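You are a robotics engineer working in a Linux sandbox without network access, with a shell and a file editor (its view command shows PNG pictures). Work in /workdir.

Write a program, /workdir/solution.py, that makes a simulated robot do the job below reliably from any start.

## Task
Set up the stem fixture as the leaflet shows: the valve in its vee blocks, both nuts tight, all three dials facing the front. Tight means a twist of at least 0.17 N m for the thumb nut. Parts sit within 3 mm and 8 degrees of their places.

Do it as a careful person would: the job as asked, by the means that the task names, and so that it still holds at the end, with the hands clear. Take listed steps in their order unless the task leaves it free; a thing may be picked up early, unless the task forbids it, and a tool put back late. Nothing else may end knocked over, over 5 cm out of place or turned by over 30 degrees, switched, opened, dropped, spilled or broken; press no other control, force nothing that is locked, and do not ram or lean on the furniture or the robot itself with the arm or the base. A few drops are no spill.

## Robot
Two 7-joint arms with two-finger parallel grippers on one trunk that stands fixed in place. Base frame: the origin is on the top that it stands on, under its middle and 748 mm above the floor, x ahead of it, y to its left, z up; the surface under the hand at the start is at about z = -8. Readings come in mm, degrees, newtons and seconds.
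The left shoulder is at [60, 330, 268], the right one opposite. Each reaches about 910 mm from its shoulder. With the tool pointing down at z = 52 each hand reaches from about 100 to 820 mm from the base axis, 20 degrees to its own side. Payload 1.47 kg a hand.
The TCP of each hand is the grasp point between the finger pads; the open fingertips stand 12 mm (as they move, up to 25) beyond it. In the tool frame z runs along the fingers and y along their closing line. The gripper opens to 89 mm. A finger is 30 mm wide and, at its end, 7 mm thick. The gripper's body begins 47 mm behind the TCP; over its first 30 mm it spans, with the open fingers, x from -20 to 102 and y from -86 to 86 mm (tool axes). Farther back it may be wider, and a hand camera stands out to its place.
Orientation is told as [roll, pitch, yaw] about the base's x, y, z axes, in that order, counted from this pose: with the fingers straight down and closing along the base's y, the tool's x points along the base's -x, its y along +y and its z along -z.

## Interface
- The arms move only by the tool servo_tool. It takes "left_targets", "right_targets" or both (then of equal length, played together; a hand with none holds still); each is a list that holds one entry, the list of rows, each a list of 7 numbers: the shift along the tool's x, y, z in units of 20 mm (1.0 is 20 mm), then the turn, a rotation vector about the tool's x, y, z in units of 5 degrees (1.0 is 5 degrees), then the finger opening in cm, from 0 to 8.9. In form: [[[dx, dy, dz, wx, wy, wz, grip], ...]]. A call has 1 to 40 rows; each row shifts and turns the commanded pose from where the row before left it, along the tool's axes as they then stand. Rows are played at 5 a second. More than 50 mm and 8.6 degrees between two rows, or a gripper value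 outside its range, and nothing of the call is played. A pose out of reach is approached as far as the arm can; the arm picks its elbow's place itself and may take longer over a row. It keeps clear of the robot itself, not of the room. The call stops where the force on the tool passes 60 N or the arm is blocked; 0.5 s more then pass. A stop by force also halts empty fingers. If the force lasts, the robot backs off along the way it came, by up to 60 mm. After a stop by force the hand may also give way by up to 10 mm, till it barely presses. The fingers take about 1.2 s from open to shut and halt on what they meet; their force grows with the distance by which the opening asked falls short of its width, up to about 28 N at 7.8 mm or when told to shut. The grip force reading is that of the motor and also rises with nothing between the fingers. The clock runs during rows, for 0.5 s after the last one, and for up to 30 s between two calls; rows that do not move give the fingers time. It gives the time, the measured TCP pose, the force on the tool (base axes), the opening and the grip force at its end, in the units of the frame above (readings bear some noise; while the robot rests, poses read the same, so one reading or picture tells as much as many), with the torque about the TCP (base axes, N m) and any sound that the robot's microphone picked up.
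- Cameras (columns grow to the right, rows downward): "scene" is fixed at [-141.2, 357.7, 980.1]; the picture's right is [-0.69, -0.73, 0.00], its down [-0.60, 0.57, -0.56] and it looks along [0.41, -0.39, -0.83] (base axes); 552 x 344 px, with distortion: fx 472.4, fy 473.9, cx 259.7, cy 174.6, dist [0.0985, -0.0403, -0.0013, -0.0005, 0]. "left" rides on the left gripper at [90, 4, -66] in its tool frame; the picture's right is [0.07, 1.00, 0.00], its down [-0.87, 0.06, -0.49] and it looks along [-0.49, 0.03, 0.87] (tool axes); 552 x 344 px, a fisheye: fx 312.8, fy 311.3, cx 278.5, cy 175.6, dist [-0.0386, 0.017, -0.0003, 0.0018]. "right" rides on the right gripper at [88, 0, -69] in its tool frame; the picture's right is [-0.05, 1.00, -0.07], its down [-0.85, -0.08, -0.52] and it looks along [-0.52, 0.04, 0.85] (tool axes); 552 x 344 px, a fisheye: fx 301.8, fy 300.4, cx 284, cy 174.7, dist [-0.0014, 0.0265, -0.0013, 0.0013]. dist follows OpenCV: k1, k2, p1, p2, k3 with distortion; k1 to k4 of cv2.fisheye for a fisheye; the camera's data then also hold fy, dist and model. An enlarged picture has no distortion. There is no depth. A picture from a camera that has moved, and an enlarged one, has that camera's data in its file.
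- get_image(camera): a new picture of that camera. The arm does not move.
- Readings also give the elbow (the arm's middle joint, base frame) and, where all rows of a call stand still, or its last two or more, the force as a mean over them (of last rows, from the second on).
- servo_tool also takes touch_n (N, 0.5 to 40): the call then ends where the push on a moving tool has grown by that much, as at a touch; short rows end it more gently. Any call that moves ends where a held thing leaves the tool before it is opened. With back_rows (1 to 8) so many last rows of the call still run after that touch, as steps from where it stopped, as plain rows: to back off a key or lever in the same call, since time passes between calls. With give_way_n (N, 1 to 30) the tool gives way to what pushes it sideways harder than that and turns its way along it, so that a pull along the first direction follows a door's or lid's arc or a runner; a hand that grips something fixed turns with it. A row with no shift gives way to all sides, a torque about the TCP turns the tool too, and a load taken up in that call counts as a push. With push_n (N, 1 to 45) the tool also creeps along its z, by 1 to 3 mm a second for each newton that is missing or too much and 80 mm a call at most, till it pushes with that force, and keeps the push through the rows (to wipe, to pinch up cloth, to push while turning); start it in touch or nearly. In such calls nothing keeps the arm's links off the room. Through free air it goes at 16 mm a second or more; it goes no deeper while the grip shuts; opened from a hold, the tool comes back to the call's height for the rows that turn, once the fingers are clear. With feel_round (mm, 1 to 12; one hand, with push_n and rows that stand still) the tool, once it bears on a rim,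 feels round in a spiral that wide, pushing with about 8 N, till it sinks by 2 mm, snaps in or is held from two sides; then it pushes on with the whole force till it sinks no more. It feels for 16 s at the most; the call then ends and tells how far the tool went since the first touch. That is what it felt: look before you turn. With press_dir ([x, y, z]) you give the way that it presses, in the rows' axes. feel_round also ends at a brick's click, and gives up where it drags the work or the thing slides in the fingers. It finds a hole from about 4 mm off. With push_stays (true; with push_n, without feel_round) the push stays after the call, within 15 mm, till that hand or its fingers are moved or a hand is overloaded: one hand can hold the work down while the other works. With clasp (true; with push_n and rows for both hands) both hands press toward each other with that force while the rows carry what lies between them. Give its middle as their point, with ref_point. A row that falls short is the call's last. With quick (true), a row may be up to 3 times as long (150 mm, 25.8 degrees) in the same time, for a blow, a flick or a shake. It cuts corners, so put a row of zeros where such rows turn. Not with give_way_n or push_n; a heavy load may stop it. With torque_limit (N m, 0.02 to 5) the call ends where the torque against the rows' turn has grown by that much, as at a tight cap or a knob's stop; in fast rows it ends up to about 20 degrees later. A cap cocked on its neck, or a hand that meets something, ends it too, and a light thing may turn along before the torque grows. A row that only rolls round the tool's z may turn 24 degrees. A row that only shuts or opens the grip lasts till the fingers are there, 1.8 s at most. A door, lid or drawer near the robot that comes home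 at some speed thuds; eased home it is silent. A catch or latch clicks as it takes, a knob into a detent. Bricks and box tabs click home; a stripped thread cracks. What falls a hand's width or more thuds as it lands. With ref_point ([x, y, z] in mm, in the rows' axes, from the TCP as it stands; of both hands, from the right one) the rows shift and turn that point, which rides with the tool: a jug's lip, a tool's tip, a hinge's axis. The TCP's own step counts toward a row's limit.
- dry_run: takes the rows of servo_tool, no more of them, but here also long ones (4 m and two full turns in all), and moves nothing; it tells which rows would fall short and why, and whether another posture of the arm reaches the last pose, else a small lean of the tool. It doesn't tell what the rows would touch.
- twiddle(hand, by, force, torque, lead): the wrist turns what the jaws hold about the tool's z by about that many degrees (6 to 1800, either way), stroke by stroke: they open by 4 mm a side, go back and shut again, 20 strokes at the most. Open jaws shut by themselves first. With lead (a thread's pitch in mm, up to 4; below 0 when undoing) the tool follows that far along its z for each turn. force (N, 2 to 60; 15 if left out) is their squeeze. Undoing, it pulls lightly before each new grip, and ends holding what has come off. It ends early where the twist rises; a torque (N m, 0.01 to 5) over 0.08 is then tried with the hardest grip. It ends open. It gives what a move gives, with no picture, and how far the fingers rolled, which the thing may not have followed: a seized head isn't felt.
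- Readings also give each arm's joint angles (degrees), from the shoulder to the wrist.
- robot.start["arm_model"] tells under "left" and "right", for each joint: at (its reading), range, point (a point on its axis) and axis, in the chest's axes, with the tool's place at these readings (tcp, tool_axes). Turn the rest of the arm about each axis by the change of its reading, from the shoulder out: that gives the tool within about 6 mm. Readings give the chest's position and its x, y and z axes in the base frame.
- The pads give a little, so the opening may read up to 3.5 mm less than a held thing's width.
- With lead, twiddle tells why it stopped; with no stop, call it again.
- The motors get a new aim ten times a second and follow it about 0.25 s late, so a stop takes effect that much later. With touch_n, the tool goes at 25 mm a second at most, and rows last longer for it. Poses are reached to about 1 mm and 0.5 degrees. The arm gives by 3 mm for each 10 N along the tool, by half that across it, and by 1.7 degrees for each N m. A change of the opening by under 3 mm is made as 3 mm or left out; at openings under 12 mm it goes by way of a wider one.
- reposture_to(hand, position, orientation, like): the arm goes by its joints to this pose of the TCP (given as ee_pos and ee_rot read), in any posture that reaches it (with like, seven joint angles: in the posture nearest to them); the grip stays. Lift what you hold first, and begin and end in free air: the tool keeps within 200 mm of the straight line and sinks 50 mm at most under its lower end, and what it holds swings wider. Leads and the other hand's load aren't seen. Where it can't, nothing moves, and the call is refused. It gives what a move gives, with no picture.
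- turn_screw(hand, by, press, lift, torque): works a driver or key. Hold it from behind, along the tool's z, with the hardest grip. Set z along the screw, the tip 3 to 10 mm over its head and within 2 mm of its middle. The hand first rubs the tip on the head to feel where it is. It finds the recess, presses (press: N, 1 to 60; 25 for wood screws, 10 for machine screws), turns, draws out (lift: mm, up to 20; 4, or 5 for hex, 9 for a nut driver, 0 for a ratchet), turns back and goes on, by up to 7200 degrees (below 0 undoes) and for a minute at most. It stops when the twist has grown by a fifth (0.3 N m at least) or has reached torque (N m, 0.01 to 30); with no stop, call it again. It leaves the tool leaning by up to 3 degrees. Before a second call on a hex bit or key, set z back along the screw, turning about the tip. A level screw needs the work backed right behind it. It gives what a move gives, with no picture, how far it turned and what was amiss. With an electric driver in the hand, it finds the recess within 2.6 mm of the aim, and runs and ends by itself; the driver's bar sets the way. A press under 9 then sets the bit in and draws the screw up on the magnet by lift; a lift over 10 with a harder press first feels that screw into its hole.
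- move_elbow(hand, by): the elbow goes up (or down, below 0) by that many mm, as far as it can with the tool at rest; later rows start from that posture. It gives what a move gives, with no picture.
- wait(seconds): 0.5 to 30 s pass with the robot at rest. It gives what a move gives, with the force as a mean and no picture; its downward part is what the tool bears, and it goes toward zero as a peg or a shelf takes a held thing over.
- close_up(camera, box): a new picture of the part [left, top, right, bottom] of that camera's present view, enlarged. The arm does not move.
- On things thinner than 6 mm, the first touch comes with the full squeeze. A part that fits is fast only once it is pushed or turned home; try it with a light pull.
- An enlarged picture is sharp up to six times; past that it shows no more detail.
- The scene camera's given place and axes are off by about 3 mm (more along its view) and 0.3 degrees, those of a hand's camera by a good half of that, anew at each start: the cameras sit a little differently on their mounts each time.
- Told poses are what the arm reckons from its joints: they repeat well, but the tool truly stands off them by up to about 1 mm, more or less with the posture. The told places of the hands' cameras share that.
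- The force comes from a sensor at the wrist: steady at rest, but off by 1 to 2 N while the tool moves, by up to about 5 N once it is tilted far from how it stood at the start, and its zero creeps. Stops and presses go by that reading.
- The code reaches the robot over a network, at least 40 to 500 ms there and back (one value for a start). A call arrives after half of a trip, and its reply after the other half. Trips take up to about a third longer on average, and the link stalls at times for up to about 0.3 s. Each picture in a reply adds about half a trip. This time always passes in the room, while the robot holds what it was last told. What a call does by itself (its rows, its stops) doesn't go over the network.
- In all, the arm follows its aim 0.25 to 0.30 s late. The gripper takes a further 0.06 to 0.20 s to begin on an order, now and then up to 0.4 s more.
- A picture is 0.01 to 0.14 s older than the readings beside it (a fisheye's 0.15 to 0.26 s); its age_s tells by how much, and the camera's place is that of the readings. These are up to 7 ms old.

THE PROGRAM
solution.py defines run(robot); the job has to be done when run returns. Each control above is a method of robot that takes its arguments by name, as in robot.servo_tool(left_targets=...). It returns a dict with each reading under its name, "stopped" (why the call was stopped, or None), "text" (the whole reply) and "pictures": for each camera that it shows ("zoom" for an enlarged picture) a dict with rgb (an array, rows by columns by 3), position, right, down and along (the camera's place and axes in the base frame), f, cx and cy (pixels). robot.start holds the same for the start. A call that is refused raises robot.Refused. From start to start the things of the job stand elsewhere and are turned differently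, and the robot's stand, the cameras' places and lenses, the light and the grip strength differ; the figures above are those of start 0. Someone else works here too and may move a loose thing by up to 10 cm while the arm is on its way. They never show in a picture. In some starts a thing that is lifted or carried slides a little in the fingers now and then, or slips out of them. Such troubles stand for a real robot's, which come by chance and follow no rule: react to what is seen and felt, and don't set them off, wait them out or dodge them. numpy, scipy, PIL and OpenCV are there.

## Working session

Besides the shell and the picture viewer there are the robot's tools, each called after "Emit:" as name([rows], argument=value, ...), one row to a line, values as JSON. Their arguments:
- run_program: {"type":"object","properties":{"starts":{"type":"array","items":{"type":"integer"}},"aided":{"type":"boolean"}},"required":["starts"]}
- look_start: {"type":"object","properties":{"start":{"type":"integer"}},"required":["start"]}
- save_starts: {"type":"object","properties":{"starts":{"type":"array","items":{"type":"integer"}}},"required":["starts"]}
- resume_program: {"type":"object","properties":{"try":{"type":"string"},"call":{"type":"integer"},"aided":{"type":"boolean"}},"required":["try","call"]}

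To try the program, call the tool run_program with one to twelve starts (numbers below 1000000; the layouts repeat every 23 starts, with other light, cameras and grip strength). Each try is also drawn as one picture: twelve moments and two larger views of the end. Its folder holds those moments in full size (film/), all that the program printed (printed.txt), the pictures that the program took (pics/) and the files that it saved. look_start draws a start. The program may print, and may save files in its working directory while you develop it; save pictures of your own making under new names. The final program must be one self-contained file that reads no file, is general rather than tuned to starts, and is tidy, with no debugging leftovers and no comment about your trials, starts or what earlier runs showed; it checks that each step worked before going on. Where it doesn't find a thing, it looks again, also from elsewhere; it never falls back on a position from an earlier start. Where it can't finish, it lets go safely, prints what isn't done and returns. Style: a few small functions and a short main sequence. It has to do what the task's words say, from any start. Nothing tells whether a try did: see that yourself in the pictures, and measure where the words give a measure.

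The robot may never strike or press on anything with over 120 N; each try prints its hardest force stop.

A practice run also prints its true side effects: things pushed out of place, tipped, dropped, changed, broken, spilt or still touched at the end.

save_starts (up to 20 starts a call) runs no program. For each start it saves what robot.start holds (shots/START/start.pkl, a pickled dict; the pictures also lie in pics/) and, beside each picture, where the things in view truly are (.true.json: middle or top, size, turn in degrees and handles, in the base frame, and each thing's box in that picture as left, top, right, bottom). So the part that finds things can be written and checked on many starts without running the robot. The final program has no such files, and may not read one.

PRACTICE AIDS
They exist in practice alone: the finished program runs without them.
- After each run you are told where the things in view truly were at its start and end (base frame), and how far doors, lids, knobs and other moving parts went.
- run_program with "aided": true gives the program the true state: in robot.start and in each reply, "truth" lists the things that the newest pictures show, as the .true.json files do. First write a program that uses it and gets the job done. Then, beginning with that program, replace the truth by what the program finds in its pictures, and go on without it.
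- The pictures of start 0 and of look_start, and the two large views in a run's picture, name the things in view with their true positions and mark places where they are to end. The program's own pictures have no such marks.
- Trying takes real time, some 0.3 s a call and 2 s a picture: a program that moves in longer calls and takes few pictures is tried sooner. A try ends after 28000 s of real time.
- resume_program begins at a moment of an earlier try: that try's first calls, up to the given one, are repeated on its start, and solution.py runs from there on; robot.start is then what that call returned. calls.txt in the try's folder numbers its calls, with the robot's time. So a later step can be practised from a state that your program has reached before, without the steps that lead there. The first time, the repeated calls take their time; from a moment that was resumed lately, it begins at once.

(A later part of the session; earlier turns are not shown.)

Emit:
run_program(starts=[1014,2058,2024,2077,2007,2005,2057,2029,2031,2022,2006,2074])

```text
start 1014: the program ran to its end; ended at 1212 s after 558 calls; force stops 0; side effects: none; picture: runs/051_start1014/film.png
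truly, at the start (base frame, mm): vee block middle [265.0, 102.0, 15.0], turned -81.0 degrees; end stop middle [443.0, -40.0, 17.0], turned 149.0 degrees; spacer pillar middle [353.0, 191.0, 24.0], turned -114.0 degrees; vee block middle [390.0, -44.0, 15.0], turned -34.0 degrees; end stop middle [162.0, 152.0, 17.0], turned 76.0 degrees; spacer pillar middle [133.0, 95.0, 24.0], turned -84.0 degrees; gauge bridge middle [483.0, 351.0, 4.0], turned 124.0 degrees; setting valve middle [233.0, -425.0, 27.0], turned -126.0 degrees; gauge bush middle [473.0, 13.0, 8.0], turned 29.0 degrees; dial gauge middle [426.0, -140.0, 7.0], turned -91.0 degrees; gauge bush middle [466.0, -435.0, 8.0], turned -171.0 degrees; dial gauge middle [452.0, -303.0, 7.0], turned 175.0 degrees; gauge bush middle [339.0, -323.0, 16.0], turned -98.0 degrees; dial gauge middle [369.0, -303.0, 14.0], turned 132.0 degrees; thumb nut middle [234.0, 194.0, 5.0], turned -94.0 degrees; thumb nut middle [454.0, 140.0, 5.0], turned 59.0 degrees
truly, at the end (base frame, mm): vee block middle [313.0, -61.0, 34.0], turned -91.0 degrees; end stop middle [313.0, -23.0, 37.0], turned 123.0 degrees; spacer pillar middle [313.0, 3.0, 44.0], turned -172.0 degrees; vee block middle [312.0, -152.0, 34.0], turned -91.0 degrees; end stop middle [312.0, -178.0, 37.0], turned 45.0 degrees; spacer pillar middle [312.0, -217.0, 44.0], turned -54.0 degrees; gauge bridge middle [313.0, -106.0, 76.0], turned 89.0 degrees; setting valve middle [313.0, -99.0, 47.0], turned -1.0 degrees; gauge bush middle [314.0, -61.0, 81.0], turned 68.0 degrees; dial gauge middle [426.0, -140.0, 7.0], turned -91.0 degrees; gauge bush middle [313.0, -105.0, 81.0], turned -99.0 degrees; dial gauge middle [452.0, -303.0, 7.0], turned 175.0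 degrees; gauge bush middle [313.0, -151.0, 81.0], turned -99.0 degrees; dial gauge middle [369.0, -303.0, 14.0], turned 132.0 degrees; thumb nut middle [311.0, -217.0, 89.0], turned 22.0 degrees; thumb nut middle [313.0, 4.0, 89.0], turned 157.0 degrees
CUT too many mishaps
cpu 116 wall 1550 pics 98 MB 295

start 2058: the program ran to its end; ended at 1632 s after 791 calls; force stops 0; side effects: none; picture: runs/051_start2058/film.png
truly, at the start (base frame, mm): vee block middle [485.0, -132.0, 13.0], turned -24.0 degrees; end stop middle [243.0, -145.0, 16.0], turned 146.0 degrees; spacer pillar middle [476.0, 58.0, 22.0], turned -149.0 degrees; vee block middle [350.0, -47.0, 13.0], turned 5.0 degrees; end stop middle [357.0, -103.0, 16.0], turned -13.0 degrees; spacer pillar middle [570.0, 30.0, 22.0], turned 145.0 degrees; gauge bridge middle [289.0, 150.0, 3.0], turned -17.0 degrees; setting valve middle [885.0, -76.0, 24.0], turned -17.0 degrees; gauge bush middle [711.0, 40.0, 6.0], turned -160.0 degrees; dial gauge middle [645.0, -141.0, 6.0], turned -3.0 degrees; gauge bush middle [870.0, -208.0, 6.0], turned -74.0 degrees; dial gauge middle [895.0, 158.0, 6.0], turned 113.0 degrees; gauge bush middle [696.0, -148.0, 6.0], turned -3.0 degrees; dial gauge middle [681.0, 130.0, 6.0], turned -68.0 degrees; thumb nut middle [293.0, 41.0, 4.0], turned -145.0 degrees; thumb nut middle [219.0, -47.0, 4.0], turned 7.0 degrees
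truly, at the end (base frame, mm): vee block middle [621.0, -40.0, 31.0], turned 176.0 degrees; end stop middle [500.0, -32.0, 34.0], turned 95.0 degrees; spacer pillar middle [476.0, -30.0, 40.0], turned 163.0 degrees; vee block middle [536.0, -34.0, 31.0], turned -4.0 degrees; end stop middle [646.0, -41.0, 34.0], turned -63.0 degrees; spacer pillar middle [682.0, -43.0, 40.0], turned 170.0 degrees; gauge bridge middle [579.0, -37.0, 70.0], turned -4.0 degrees; setting valve middle [572.0, -37.0, 43.0], turned -94.0 degrees; gauge bush middle [537.0, -34.0, 75.0], turned -142.0 degrees; dial gauge middle [579.0, -37.0, 89.0], turned -4.0 degrees; gauge bush middle [622.0, -40.0, 75.0], turned -51.0 degrees; dial gauge middle [895.0, 158.0, 6.0], turned 113.0 degrees; gauge bush middle [579.0, -37.0, 75.0], turned 36.0 degrees; dial gauge middle [537.0, -34.0, 89.0], turned -4.0 degrees; thumb nut middle [475.0, -30.0, 83.0], turned -162.0 degrees; thumb nut middle [682.0, -44.0, 83.0], turned -52.0 degrees
CUT too many mishaps
cpu 132 wall 1890 pics 114 MB 293

start 2024: the program ran to its end; ended at 1514 s after 682 calls; force stops 0; side effects: none; picture: runs/051_start2024/film.png
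truly, at the start (base frame, mm): vee block middle [266.0, 415.0, 8.0], turned -97.0 degrees; end stop middle [509.0, 274.0, 11.0], turned -79.0 degrees; spacer pillar middle [273.0, 158.0, 17.0], turned -9.0 degrees; vee block middle [318.0, 98.0, 8.0], turned -71.0 degrees; end stop middle [242.0, 42.0, 11.0], turned 67.0 degrees; spacer pillar middle [189.0, 171.0, 17.0], turned 163.0 degrees; gauge bridge middle [443.0, 99.0, -2.0], turned -74.0 degrees; setting valve middle [291.0, -403.0, 20.0], turned -90.0 degrees; gauge bush middle [484.0, -202.0, 1.0], turned -180.0 degrees; dial gauge middle [442.0, -181.0, 1.0], turned -138.0 degrees; gauge bush middle [306.0, -226.0, 1.0], turned -104.0 degrees; dial gauge middle [220.0, -113.0, 1.0], turned 159.0 degrees; gauge bush middle [251.0, -157.0, 1.0], turned -40.0 degrees; dial gauge middle [444.0, -548.0, 1.0], turned -10.0 degrees; thumb nut middle [223.0, 340.0, -1.0], turned -143.0 degrees; thumb nut middle [284.0, 237.0, -1.0], turned 113.0 degrees
truly, at the end (base frame, mm): vee block middle [320.0, -99.0, 27.0], turned 92.0 degrees; end stop middle [316.0, 23.0, 30.0], turned -151.0 degrees; spacer pillar middle [316.0, 49.0, 36.0], turned 91.0 degrees; vee block middle [318.0, -13.0, 27.0], turned -88.0 degrees; end stop middle [321.0, -124.0, 30.0], turned 144.0 degrees; spacer pillar middle [322.0, -160.0, 36.0], turned 151.0 degrees; gauge bridge middle [319.0, -57.0, 66.0], turned -89.0 degrees; setting valve middle [319.0, -50.0, 39.0], turned 1.0 degrees; gauge bush middle [319.0, -56.0, 71.0], turned -133.0 degrees; dial gauge middle [319.0, -56.0, 85.0], turned -88.0 degrees; gauge bush middle [320.0, -100.0, 71.0], turned 142.0 degrees; dial gauge middle [220.0, -113.0, 1.0], turned 159.0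 degrees; gauge bush middle [318.0, -13.0, 71.0], turned -117.0 degrees; dial gauge middle [318.0, -13.0, 85.0], turned -88.0 degrees; thumb nut middle [322.0, -161.0, 79.0], turned 152.0 degrees; thumb nut middle [315.0, 49.0, 79.0], turned 51.0 degrees
CUT too many mishaps
cpu 132 wall 1885 pics 113 MB 317

start 2077: the program ran to its end; ended at 1318 s after 628 calls; force stops 0; side effects: none; picture: runs/051_start2077/film.png
truly, at the start (base frame, mm): vee block middle [439.0, -100.0, 13.0], turned 24.0 degrees; end stop middle [383.0, 7.0, 16.0], turned -77.0 degrees; spacer pillar middle [202.0, 275.0, 22.0], turned -4.0 degrees; vee block middle [327.0, 3.0, 13.0], turned -126.0 degrees; end stop middle [246.0, 138.0, 16.0], turned -145.0 degrees; spacer pillar middle [215.0, -105.0, 22.0], turned 170.0 degrees; gauge bridge middle [444.0, 263.0, 2.0], turned -72.0 degrees; setting valve middle [263.0, -490.0, 25.0], turned -116.0 degrees; gauge bush middle [235.0, -585.0, 14.0], turned 157.0 degrees; dial gauge middle [163.0, -442.0, 5.0], turned -48.0 degrees; gauge bush middle [296.0, -572.0, 14.0], turned 144.0 degrees; dial gauge middle [471.0, -470.0, 5.0], turned -15.0 degrees; gauge bush middle [415.0, -670.0, 6.0], turned -147.0 degrees; dial gauge middle [394.0, -294.0, 5.0], turned -57.0 degrees; thumb nut middle [367.0, 87.0, 3.0], turned -88.0 degrees; thumb nut middle [340.0, 170.0, 3.0], turned -72.0 degrees
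truly, at the end (base frame, mm): vee block middle [300.0, -236.0, 32.0], turned -91.0 degrees; end stop middle [302.0, -107.0, 35.0], turned -48.0 degrees; spacer pillar middle [300.0, -302.0, 42.0], turned 70.0 degrees; vee block middle [302.0, -145.0, 32.0], turned -91.0 degrees; end stop middle [300.0, -262.0, 35.0], turned -145.0 degrees; spacer pillar middle [303.0, -80.0, 42.0], turned -162.0 degrees; gauge bridge middle [300.0, -190.0, 74.0], turned -91.0 degrees; setting valve middle [301.0, -184.0, 45.0], turned -1.0 degrees; gauge bush middle [301.0, -190.0, 79.0], turned -115.0 degrees; dial gauge middle [300.0, -190.0, 94.0], turned -91.0 degrees; gauge bush middle [301.0, -145.0, 79.0], turned -98.0 degrees; dial gauge middle [471.0, -470.0, 5.0], turned -15.0 degrees; gauge bush middle [300.0, -236.0, 79.0], turned -34.0 degrees; dial gauge middle [300.0, -145.0, 94.0], turned -91.0 degrees; thumb nut middle [300.0, -302.0, 87.0], turned 106.0 degrees; thumb nut middle [302.0, -80.0, 87.0], turned 147.0 degrees
CUT too many mishaps
cpu 130 wall 1664 pics 106 MB 201

start 2007: the program ran to its end; ended at 1450 s after 671 calls; force stops 0; side effects: none; picture: runs/051_start2007/film.png
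truly, at the start (base frame, mm): vee block middle [248.0, 142.0, 7.0], turned -85.0 degrees; end stop middle [238.0, 41.0, 10.0], turned 57.0 degrees; spacer pillar middle [200.0, 350.0, 16.0], turned -78.0 degrees; vee block middle [244.0, 179.0, 7.0], turned -79.0 degrees; end stop middle [246.0, -109.0, 10.0], turned -165.0 degrees; spacer pillar middle [364.0, 283.0, 16.0], turned -31.0 degrees; gauge bridge middle [408.0, 56.0, -3.0], turned 81.0 degrees; setting valve middle [305.0, -340.0, 19.0], turned -110.0 degrees; gauge bush middle [345.0, -345.0, 8.0], turned -30.0 degrees; dial gauge middle [451.0, -128.0, 0.0], turned 153.0 degrees; gauge bush middle [234.0, -218.0, 1.0], turned -26.0 degrees; dial gauge middle [358.0, -496.0, 0.0], turned -67.0 degrees; gauge bush middle [503.0, -209.0, 1.0], turned -99.0 degrees; dial gauge middle [481.0, -56.0, 0.0], turned -8.0 degrees; thumb nut middle [208.0, 295.0, -2.0], turned -36.0 degrees; thumb nut middle [316.0, 273.0, -2.0], turned 167.0 degrees
truly, at the end (base frame, mm): vee block middle [297.0, 1.0, 26.0], turned 94.0 degrees; end stop middle [295.0, 37.0, 29.0], turned 90.0 degrees; spacer pillar middle [307.0, -145.0, 35.0], turned -150.0 degrees; vee block middle [303.0, -83.0, 26.0], turned -86.0 degrees; end stop middle [304.0, -107.0, 29.0], turned -87.0 degrees; spacer pillar middle [293.0, 63.0, 35.0], turned 48.0 degrees; gauge bridge middle [300.0, -41.0, 65.0], turned 94.0 degrees; setting valve middle [299.0, -35.0, 38.0], turned -89.0 degrees; gauge bush middle [300.0, -40.0, 69.0], turned 13.0 degrees; dial gauge middle [297.0, 2.0, 84.0], turned -86.0 degrees; gauge bush middle [297.0, 2.0, 69.0], turned 27.0 degrees; dial gauge middle [300.0, -40.0, 84.0], turned -86.0 degrees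; gauge bush middle [303.0, -83.0, 69.0], turned -179.0 degrees; dial gauge middle [481.0, -56.0, 0.0], turned -8.0 degrees; thumb nut middle [306.0, -144.0, 77.0], turned 51.0 degrees; thumb nut middle [293.0, 63.0, 77.0], turned -124.0 degrees
CUT too many mishaps
cpu 175 wall 1774 pics 108 MB 354

start 2005: the program ran to its end; ended at 1799 s after 781 calls; force stops 0; side effects: none; picture: runs/051_start2005/film.png
truly, at the start (base frame, mm): vee block middle [113.0, 84.0, 6.0], turned -60.0 degrees; end stop middle [153.0, 254.0, 9.0], turned -128.0 degrees; spacer pillar middle [227.0, 325.0, 15.0], turned 32.0 degrees; vee block middle [292.0, 108.0, 6.0], turned -126.0 degrees; end stop middle [417.0, 114.0, 9.0], turned -75.0 degrees; spacer pillar middle [346.0, 78.0, 15.0], turned 74.0 degrees; gauge bridge middle [480.0, 179.0, -4.0], turned 170.0 degrees; setting valve middle [297.0, -419.0, 18.0], turned 7.0 degrees; gauge bush middle [231.0, -240.0, 0.0], turned -120.0 degrees; dial gauge middle [380.0, -241.0, -1.0], turned 180.0 degrees; gauge bush middle [392.0, -54.0, 0.0], turned 148.0 degrees; dial gauge middle [223.0, -424.0, -1.0], turned -19.0 degrees; gauge bush middle [232.0, -104.0, -1.0], turned -95.0 degrees; dial gauge middle [477.0, -167.0, -1.0], turned 155.0 degrees; thumb nut middle [143.0, 171.0, -3.0], turned -77.0 degrees; thumb nut middle [291.0, 275.0, -3.0], turned -49.0 degrees
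truly, at the end (base frame, mm): vee block middle [309.0, -128.0, 25.0], turned -87.0 degrees; end stop middle [311.0, -152.0, 28.0], turned -169.0 degrees; spacer pillar middle [314.0, -190.0, 34.0], turned 95.0 degrees; vee block middle [304.0, -42.0, 25.0], turned -86.0 degrees; end stop middle [302.0, -6.0, 28.0], turned -112.0 degrees; spacer pillar middle [299.0, 20.0, 34.0], turned 79.0 degrees; gauge bridge middle [307.0, -85.0, 65.0], turned 94.0 degrees; setting valve middle [306.0, -79.0, 37.0], turned -176.0 degrees; gauge bush middle [304.0, -42.0, 69.0], turned -46.0 degrees; dial gauge middle [310.0, -128.0, 84.0], turned -86.0 degrees; gauge bush middle [307.0, -84.0, 69.0], turned 158.0 degrees; dial gauge middle [307.0, -84.0, 84.0], turned -86.0 degrees; gauge bush middle [310.0, -128.0, 69.0], turned 178.0 degrees; dial gauge middle [304.0, -42.0, 84.0], turned -86.0 degrees; thumb nut middle [313.0, -190.0, 77.0], turned 10.0 degrees; thumb nut middle [300.0, 20.0, 77.0], turned -36.0 degrees
CUT too many mishaps
cpu 191 wall 2104 pics 134 MB 311

start 2057: the program ran to its end; ended at 1525 s after 657 calls; force stops 0; side effects: none; picture: runs/051_start2057/film.png
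truly, at the start (base frame, mm): vee block middle [178.0, 4.0, 10.0], turned -114.0 degrees; end stop middle [447.0, -23.0, 13.0], turned -15.0 degrees; spacer pillar middle [229.0, 231.0, 19.0], turned 136.0 degrees; vee block middle [282.0, 145.0, 10.0], turned -51.0 degrees; end stop middle [44.0, 141.0, 13.0], turned 142.0 degrees; spacer pillar middle [461.0, 77.0, 19.0], turned -63.0 degrees; gauge bridge middle [432.0, 265.0, -1.0], turned -102.0 degrees; setting valve middle [206.0, -492.0, 10.0], turned -44.0 degrees; gauge bush middle [206.0, -164.0, 3.0], turned 171.0 degrees; dial gauge middle [379.0, -504.0, 49.0], turned -80.0 degrees; gauge bush middle [455.0, -488.0, 3.0], turned 111.0 degrees; dial gauge middle [312.0, -136.0, 22.0], turned -75.0 degrees; gauge bush middle [381.0, -213.0, 3.0], turned -102.0 degrees; dial gauge middle [477.0, -467.0, 3.0], turned 69.0 degrees; thumb nut middle [264.0, 180.0, 1.0], turned -29.0 degrees; thumb nut middle [303.0, 198.0, 1.0], turned -57.0 degrees
truly, at the end (base frame, mm): vee block middle [293.0, -75.0, 29.0], turned -89.0 degrees; end stop middle [293.0, -37.0, 32.0], turned -41.0 degrees; spacer pillar middle [296.0, -227.0, 38.0], turned -133.0 degrees; vee block middle [294.0, -163.0, 29.0], turned -89.0 degrees; end stop middle [295.0, -189.0, 32.0], turned 136.0 degrees; spacer pillar middle [292.0, -10.0, 38.0], turned -16.0 degrees; gauge bridge middle [294.0, -119.0, 70.0], turned 91.0 degrees; setting valve middle [293.0, -114.0, 41.0], turned 178.0 degrees; gauge bush middle [294.0, -75.0, 75.0], turned -129.0 degrees; dial gauge middle [379.0, -504.0, 49.0], turned -80.0 degrees; gauge bush middle [295.0, -119.0, 75.0], turned 117.0 degrees; dial gauge middle [181.0, 120.0, 3.0],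 turned 30.0 degrees; gauge bush middle [295.0, -164.0, 76.0], turned 30.0 degrees; dial gauge middle [477.0, -467.0, 3.0], turned 69.0 degrees; thumb nut middle [296.0, -226.0, 83.0], turned 59.0 degrees; thumb nut middle [292.0, -11.0, 83.0], turned -39.0 degrees
CUT too many mishaps
cpu 128 wall 1760 pics 104 MB 337

start 2029: the program ran to its end; ended at 1573 s after 686 calls; force stops 0; side effects: none; picture: runs/051_start2029/film.png
truly, at the start (base frame, mm): vee block middle [163.0, 281.0, 10.0], turned 53.0 degrees; end stop middle [291.0, 474.0, 12.0], turned 170.0 degrees; spacer pillar middle [492.0, 426.0, 19.0], turned 154.0 degrees; vee block middle [411.0, 259.0, 10.0], turned -136.0 degrees; end stop middle [445.0, 145.0, 12.0], turned 88.0 degrees; spacer pillar middle [222.0, 101.0, 19.0], turned 33.0 degrees; gauge bridge middle [487.0, 207.0, -1.0], turned 88.0 degrees; setting valve middle [234.0, -120.0, 21.0], turned -132.0 degrees; gauge bush middle [549.0, -72.0, 3.0], turned 39.0 degrees; dial gauge middle [414.0, 210.0, 7.0], turned 107.0 degrees; gauge bush middle [261.0, 7.0, 3.0], turned 166.0 degrees; dial gauge middle [167.0, 91.0, 3.0], turned 7.0 degrees; gauge bush middle [12.0, 193.0, 2.0], turned -79.0 degrees; dial gauge middle [360.0, -268.0, 10.0], turned -54.0 degrees; thumb nut middle [455.0, 574.0, 1.0], turned -53.0 degrees; thumb nut middle [412.0, 537.0, 1.0], turned 27.0 degrees
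truly, at the end (base frame, mm): vee block middle [324.0, 141.0, 28.0], turned 84.0 degrees; end stop middle [337.0, 262.0, 31.0], turned 58.0 degrees; spacer pillar middle [318.0, 80.0, 37.0], turned 149.0 degrees; vee block middle [333.0, 226.0, 28.0], turned 84.0 degrees; end stop middle [322.0, 116.0, 31.0], turned 22.0 degrees; spacer pillar middle [340.0, 287.0, 37.0], turned 107.0 degrees; gauge bridge middle [329.0, 184.0, 67.0], turned 84.0 degrees; setting valve middle [329.0, 189.0, 40.0], turned -6.0 degrees; gauge bush middle [333.0, 227.0, 72.0], turned -11.0 degrees; dial gauge middle [414.0, 210.0, 7.0], turned 107.0 degrees; gauge bush middle [329.0, 185.0, 72.0], turned -145.0 degrees; dial gauge middle [167.0, 91.0, 3.0], turned 7.0 degrees; gauge bush middle [12.0, 193.0, 2.0], turned -79.0 degrees; dial gauge middle [360.0, -268.0, 10.0], turned -54.0 degrees; thumb nut middle [318.0, 80.0, 80.0], turned -58.0 degrees; thumb nut middle [339.0, 287.0, 80.0], turned 60.0 degrees
CUT too many mishaps
cpu 211 wall 1927 pics 110 MB 568

start 2031: the program ran to its end; ended at 1249 s after 600 calls; force stops 0; side effects: none; picture: runs/051_start2031/film.png
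truly, at the start (base frame, mm): vee block middle [439.0, -100.0, 13.0], turned 24.0 degrees; end stop middle [383.0, 7.0, 16.0], turned -77.0 degrees; spacer pillar middle [202.0, 275.0, 22.0], turned -4.0 degrees; vee block middle [327.0, 3.0, 13.0], turned -126.0 degrees; end stop middle [246.0, 138.0, 16.0], turned -145.0 degrees; spacer pillar middle [215.0, -105.0, 22.0], turned 170.0 degrees; gauge bridge middle [444.0, 263.0, 2.0], turned -72.0 degrees; setting valve middle [263.0, -490.0, 25.0], turned -66.0 degrees; gauge bush middle [235.0, -585.0, 14.0], turned 157.0 degrees; dial gauge middle [206.0, -440.0, 5.0], turned 174.0 degrees; gauge bush middle [296.0, -572.0, 14.0], turned 144.0 degrees; dial gauge middle [493.0, -510.0, 5.0], turned 35.0 degrees; gauge bush middle [415.0, -670.0, 6.0], turned -147.0 degrees; dial gauge middle [451.0, -271.0, 5.0], turned -24.0 degrees; thumb nut middle [367.0, 87.0, 3.0], turned -88.0 degrees; thumb nut middle [340.0, 170.0, 3.0], turned -72.0 degrees
truly, at the end (base frame, mm): vee block middle [300.0, -236.0, 32.0], turned 89.0 degrees; end stop middle [300.0, -263.0, 35.0], turned -76.0 degrees; spacer pillar middle [300.0, -301.0, 42.0], turned 69.0 degrees; vee block middle [301.0, -145.0, 32.0], turned -91.0 degrees; end stop middle [302.0, -107.0, 35.0], turned -172.0 degrees; spacer pillar middle [302.0, -79.0, 42.0], turned -163.0 degrees; gauge bridge middle [300.0, -191.0, 74.0], turned -91.0 degrees; setting valve middle [301.0, -184.0, 45.0], turned -1.0 degrees; gauge bush middle [234.0, -585.0, 14.0], turned 157.0 degrees; dial gauge middle [206.0, -440.0, 5.0], turned 174.0 degrees; gauge bush middle [296.0, -572.0, 14.0], turned 144.0 degrees; dial gauge middle [493.0, -510.0, 5.0], turned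 35.0 degrees; gauge bush middle [415.0, -670.0, 6.0], turned -147.0 degrees; dial gauge middle [451.0, -275.0, 5.0], turned -26.0 degrees; thumb nut middle [391.0, -121.0, 3.0], turned -125.0 degrees; thumb nut middle [302.0, -80.0, 87.0], turned 125.0 degrees
CUT too many mishaps
cpu 161 wall 1438 pics 114 MB 445

start 2022: the program ran to its end; ended at 1453 s after 786 calls; force stops 0; side effects: none; picture: runs/051_start2022/film.png
truly, at the start (base frame, mm): vee block middle [266.0, 134.0, 11.0], turned -141.0 degrees; end stop middle [409.0, 69.0, 14.0], turned 42.0 degrees; spacer pillar middle [364.0, 182.0, 21.0], turned 101.0 degrees; vee block middle [452.0, -31.0, 11.0], turned -148.0 degrees; end stop middle [190.0, -80.0, 14.0], turned -53.0 degrees; spacer pillar middle [310.0, 49.0, 21.0], turned 167.0 degrees; gauge bridge middle [615.0, 149.0, 1.0], turned 127.0 degrees; setting valve middle [250.0, -444.0, 23.0], turned -25.0 degrees; gauge bush middle [421.0, -155.0, 5.0], turned -140.0 degrees; dial gauge middle [301.0, 5.0, 37.0], turned 68.0 degrees; gauge bush middle [224.0, -170.0, 5.0], turned -44.0 degrees; dial gauge middle [308.0, -409.0, 13.0], turned 141.0 degrees; gauge bush middle [308.0, -249.0, 5.0], turned -7.0 degrees; dial gauge middle [423.0, -608.0, 4.0], turned -62.0 degrees; thumb nut middle [413.0, 210.0, 2.0], turned -60.0 degrees; thumb nut middle [410.0, 311.0, 2.0], turned 68.0 degrees
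truly, at the end (base frame, mm): vee block middle [266.0, 134.0, 11.0], turned -141.0 degrees; end stop middle [409.0, 69.0, 14.0], turned 42.0 degrees; spacer pillar middle [364.0, 182.0, 21.0], turned 101.0 degrees; vee block middle [452.0, -31.0, 11.0], turned -148.0 degrees; end stop middle [190.0, -80.0, 14.0], turned -53.0 degrees; spacer pillar middle [263.0, 84.0, 21.0], turned 102.0 degrees; gauge bridge middle [615.0, 149.0, 1.0], turned 127.0 degrees; setting valve middle [250.0, -444.0, 23.0], turned -25.0 degrees; gauge bush middle [421.0, -155.0, 5.0], turned -140.0 degrees; dial gauge middle [305.0, 23.0, 23.0], turned -97.0 degrees; gauge bush middle [224.0, -170.0, 5.0], turned -44.0 degrees; dial gauge middle [308.0, -409.0, 13.0], turned 141.0 degrees; gauge bush middle [308.0, -249.0, 5.0], turned -7.0 degrees; dial gauge middle [423.0, -608.0, 4.0], turned -62.0 degrees; thumb nut middle [413.0, 210.0, 2.0], turned -60.0 degrees; thumb nut middle [410.0, 311.0, 2.0], turned 68.0 degrees
CUT too many mishaps
cpu 225 wall 1450 pics 126 MB 1126

start 2006: the program ran to its end; ended at 1712 s after 692 calls; force stops 0; side effects: none; picture: runs/051_start2006/film.png
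truly, at the start (base frame, mm): vee block middle [163.0, 281.0, 10.0], turned 53.0 degrees; end stop middle [291.0, 474.0, 12.0], turned 170.0 degrees; spacer pillar middle [492.0, 426.0, 19.0], turned 154.0 degrees; vee block middle [411.0, 258.0, 10.0], turned -136.0 degrees; end stop middle [445.0, 145.0, 12.0], turned 88.0 degrees; spacer pillar middle [222.0, 101.0, 19.0], turned 33.0 degrees; gauge bridge middle [487.0, 207.0, -1.0], turned 88.0 degrees; setting valve middle [234.0, -120.0, 21.0], turned -132.0 degrees; gauge bush middle [549.0, -72.0, 3.0], turned 39.0 degrees; dial gauge middle [411.0, 183.0, 3.0], turned 129.0 degrees; gauge bush middle [261.0, 7.0, 3.0], turned 166.0 degrees; dial gauge middle [174.0, 54.0, 3.0], turned -121.0 degrees; gauge bush middle [101.0, 116.0, 3.0], turned -57.0 degrees; dial gauge middle [359.0, -270.0, 10.0], turned -53.0 degrees; thumb nut middle [455.0, 574.0, 1.0], turned -53.0 degrees; thumb nut middle [412.0, 537.0, 1.0], turned 27.0 degrees
truly, at the end (base frame, mm): vee block middle [324.0, 141.0, 28.0], turned -96.0 degrees; end stop middle [337.0, 262.0, 31.0], turned 59.0 degrees; spacer pillar middle [319.0, 80.0, 37.0], turned 28.0 degrees; vee block middle [333.0, 226.0, 28.0], turned 84.0 degrees; end stop middle [322.0, 117.0, 31.0], turned 23.0 degrees; spacer pillar middle [340.0, 287.0, 37.0], turned 26.0 degrees; gauge bridge middle [328.0, 183.0, 67.0], turned 84.0 degrees; setting valve middle [329.0, 190.0, 40.0], turned 174.0 degrees; gauge bush middle [332.0, 226.0, 72.0], turned -4.0 degrees; dial gauge middle [328.0, 184.0, 87.0], turned -95.0 degrees; gauge bush middle [328.0, 184.0, 72.0], turned -143.0 degrees; dial gauge middle [174.0, 54.0, 3.0], turned -121.0 degrees; gauge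 bush middle [324.0, 140.0, 72.0], turned -48.0 degrees; dial gauge middle [332.0, 226.0, 86.0], turned -96.0 degrees; thumb nut middle [318.0, 80.0, 80.0], turned -68.0 degrees; thumb nut middle [339.0, 287.0, 80.0], turned 60.0 degrees
CUT too many mishaps
cpu 166 wall 2001 pics 122 MB 270

start 2074: the program ran to its end; ended at 1580 s after 674 calls; force stops 0; side effects: none; picture: runs/051_start2074/film.png
truly, at the start (base frame, mm): vee block middle [113.0, 84.0, 6.0], turned -60.0 degrees; end stop middle [153.0, 254.0, 9.0], turned -128.0 degrees; spacer pillar middle [227.0, 325.0, 15.0], turned 32.0 degrees; vee block middle [292.0, 108.0, 6.0], turned -126.0 degrees; end stop middle [417.0, 114.0, 9.0], turned -75.0 degrees; spacer pillar middle [346.0, 78.0, 15.0], turned 74.0 degrees; gauge bridge middle [480.0, 179.0, -4.0], turned 170.0 degrees; setting valve middle [297.0, -419.0, 18.0], turned 7.0 degrees; gauge bush middle [231.0, -240.0, 0.0], turned -120.0 degrees; dial gauge middle [387.0, -263.0, -1.0], turned -168.0 degrees; gauge bush middle [392.0, -54.0, 0.0], turned 148.0 degrees; dial gauge middle [178.0, -394.0, -1.0], turned 174.0 degrees; gauge bush middle [238.0, -105.0, 0.0], turned -87.0 degrees; dial gauge middle [485.0, -151.0, -1.0], turned 150.0 degrees; thumb nut middle [143.0, 171.0, -3.0], turned -77.0 degrees; thumb nut middle [291.0, 275.0, -3.0], turned -49.0 degrees
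truly, at the end (base frame, mm): vee block middle [310.0, -128.0, 25.0], turned -86.0 degrees; end stop middle [311.0, -153.0, 28.0], turned -168.0 degrees; spacer pillar middle [313.0, -189.0, 34.0], turned -26.0 degrees; vee block middle [304.0, -42.0, 25.0], turned -86.0 degrees; end stop middle [302.0, -6.0, 28.0], turned -115.0 degrees; spacer pillar middle [299.0, 20.0, 34.0], turned 93.0 degrees; gauge bridge middle [307.0, -85.0, 65.0], turned 94.0 degrees; setting valve middle [306.0, -80.0, 37.0], turned -86.0 degrees; gauge bush middle [305.0, -43.0, 69.0], turned -58.0 degrees; dial gauge middle [387.0, -263.0, -1.0], turned -168.0 degrees; gauge bush middle [307.0, -85.0, 69.0], turned 157.0 degrees; dial gauge middle [178.0, -394.0, -1.0], turned 174.0 degrees; gauge bush middle [310.0, -129.0, 69.0], turned 5.0 degrees; dial gauge middle [307.0, -85.0, 84.0], turned -86.0 degrees; thumb nut middle [313.0, -190.0, 77.0], turned 3.0 degrees; thumb nut middle [300.0, 20.0, 77.0], turned -21.0 degrees
CUT too many mishaps
cpu 166 wall 1896 pics 121 MB 410
```

```bash
cd /workdir && grep -n -B3 -A3 "too many" dev/debug.py; for s in 1014 2058 2024 2077 2007 2005 2057 2029 2031 2022 2006 2074; do echo "== $s $(grep -c MISHAP runs/051_start$s/log.txt) $(du -sm runs/051_start$s | cut -f1)"; done; df -h /workdir | tail -1
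```

```text
46-class _Cut(Exception): pass
47-def _mi(self, *a):
48-    log('MISHAP', *a); _minit(self, *a); _LIM['mishaps'] -= 1
49:    if _LIM['mishaps'] < 0: raise _Cut('too many mishaps')
50-Mishap.__init__ = _mi
51-def _show(x):
52-    if isinstance(x, np.ndarray): return P(x) if x.shape == (4, 4) else str(x) if x.size < 9 else f'<{x.shape}>'
== 1014 19 48
== 2058 19 43
== 2024 19 54
== 2077 19 39
== 2007 19 46
== 2005 19 55
== 2057 19 47
== 2029 19 45
== 2031 19 55
== 2022 19 54
== 2006 19 50
== 2074 19 45
/dev/vda        252G   16G   66G  20% /
```

```bash
cd /workdir && for s in 1014 2058 2024 2077 2007 2005 2057 2029 2031 2022 2006 2074; do echo "== $s"; grep MISHAP runs/051_start$s/log.txt | grep -v "come right" | cut -c1-110; done; sed -n 1,45p dev/debug.py | grep -n _LIM
```

```text
== 1014
[330 t530 c70] MISHAP the bridge is not where it was
[535 t1164 c101] MISHAP the fingers did not get hold of the dial
[558 t1212 c116] MISHAP the fingers did not get hold of the dial
== 2058
[150 t227 c33] MISHAP the vee block is not where it was
== 2024
[446 t1100 c60] MISHAP stopped in row 5 (right hand): the held thing left the tool; the commanded pose is now 
== 2077
[133 t202 c41] MISHAP the vee block is not where it was
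== 2007
[505 t1140 c108] MISHAP the fingers did not get hold of the bush
== 2005
== 2057
[498 t1235 c88] MISHAP the fingers did not get hold of the bush
[537 t1305 c91] MISHAP the bush is not where it was
[549 t1321 c96] MISHAP the bush has moved
== 2029
[181 t304 c44] MISHAP stopped in row 8 (left hand): the held thing left the tool; the commanded pose is now th
[222 t366 c60] MISHAP stopped in row 15 (left hand): the held thing left the tool; the commanded pose is now t
[273 t458 c69] MISHAP the vee block has moved
[686 t1572 c211] MISHAP stopped in row 27 (left hand): the arm was blocked (arm near the robot's body); the co
== 2031
[153 t283 c59] MISHAP stopped in row 5 (right hand): the held thing left the tool; the commanded pose is now t
[193 t337 c61] MISHAP the vee block is not where it was
[265 t462 c67] MISHAP stopped in row 7 (right hand): the held thing left the tool; the commanded pose is now t
[327 t563 c77] MISHAP stopped in row 4 (right hand): the held thing left the tool; the commanded pose is now t
[499 t1048 c111] MISHAP stopped in row 11 (right hand): the held thing left the tool; the commanded pose is no
[532 t1120 c134] MISHAP the fingers did not get hold of the nut
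[568 t1189 c148] MISHAP the fingers did not get hold of the nut
[600 t1249 c161] MISHAP the fingers did not get hold of the nut
== 2022
[238 t383 c56] MISHAP the fingers did not get hold of the nut
[268 t436 c67] MISHAP the fingers did not get hold of the nut
[299 t496 c77] MISHAP the fingers did not get hold of the nut
[328 t547 c87] MISHAP the fingers did not get hold of the nut
[354 t585 c94] MISHAP the nut has moved
[388 t647 c101] MISHAP the fingers did not get hold of the nut
[419 t703 c107] MISHAP the fingers did not get hold of the nut
[453 t772 c114] MISHAP the fingers did not get hold of the nut
[486 t842 c124] MISHAP the fingers did not get hold of the nut
[517 t898 c133] MISHAP the fingers did not get hold of the nut
[553 t969 c143] MISHAP the fingers did not get hold of the nut
[592 t1049 c155] MISHAP the fingers did not get hold of the nut
[629 t1128 c165] MISHAP the fingers did not get hold of the nut
[660 t1185 c178] MISHAP the fingers did not get hold of the nut
[698 t1268 c190] MISHAP the fingers did not get hold of the nut
[733 t1340 c203] MISHAP the fingers did not get hold of the nut
[760 t1395 c214] MISHAP the fingers did not get hold of the nut
[786 t1453 c225] MISHAP the fingers did not get hold of the nut
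== 2006
[438 t1029 c102] MISHAP the nut is not where it was
== 2074
[535 t1296 c109] MISHAP the fingers did not get hold of the bush
[548 t1316 c112] MISHAP the fingers did not get hold of the bush
17:            if _S['t'] - s.start['t'] > _LIM['time'] or _os.path.exists('/workdir/STOP'): raise _Cut('time')
45:_LIM = dict(mishaps=18, time=4200)
```

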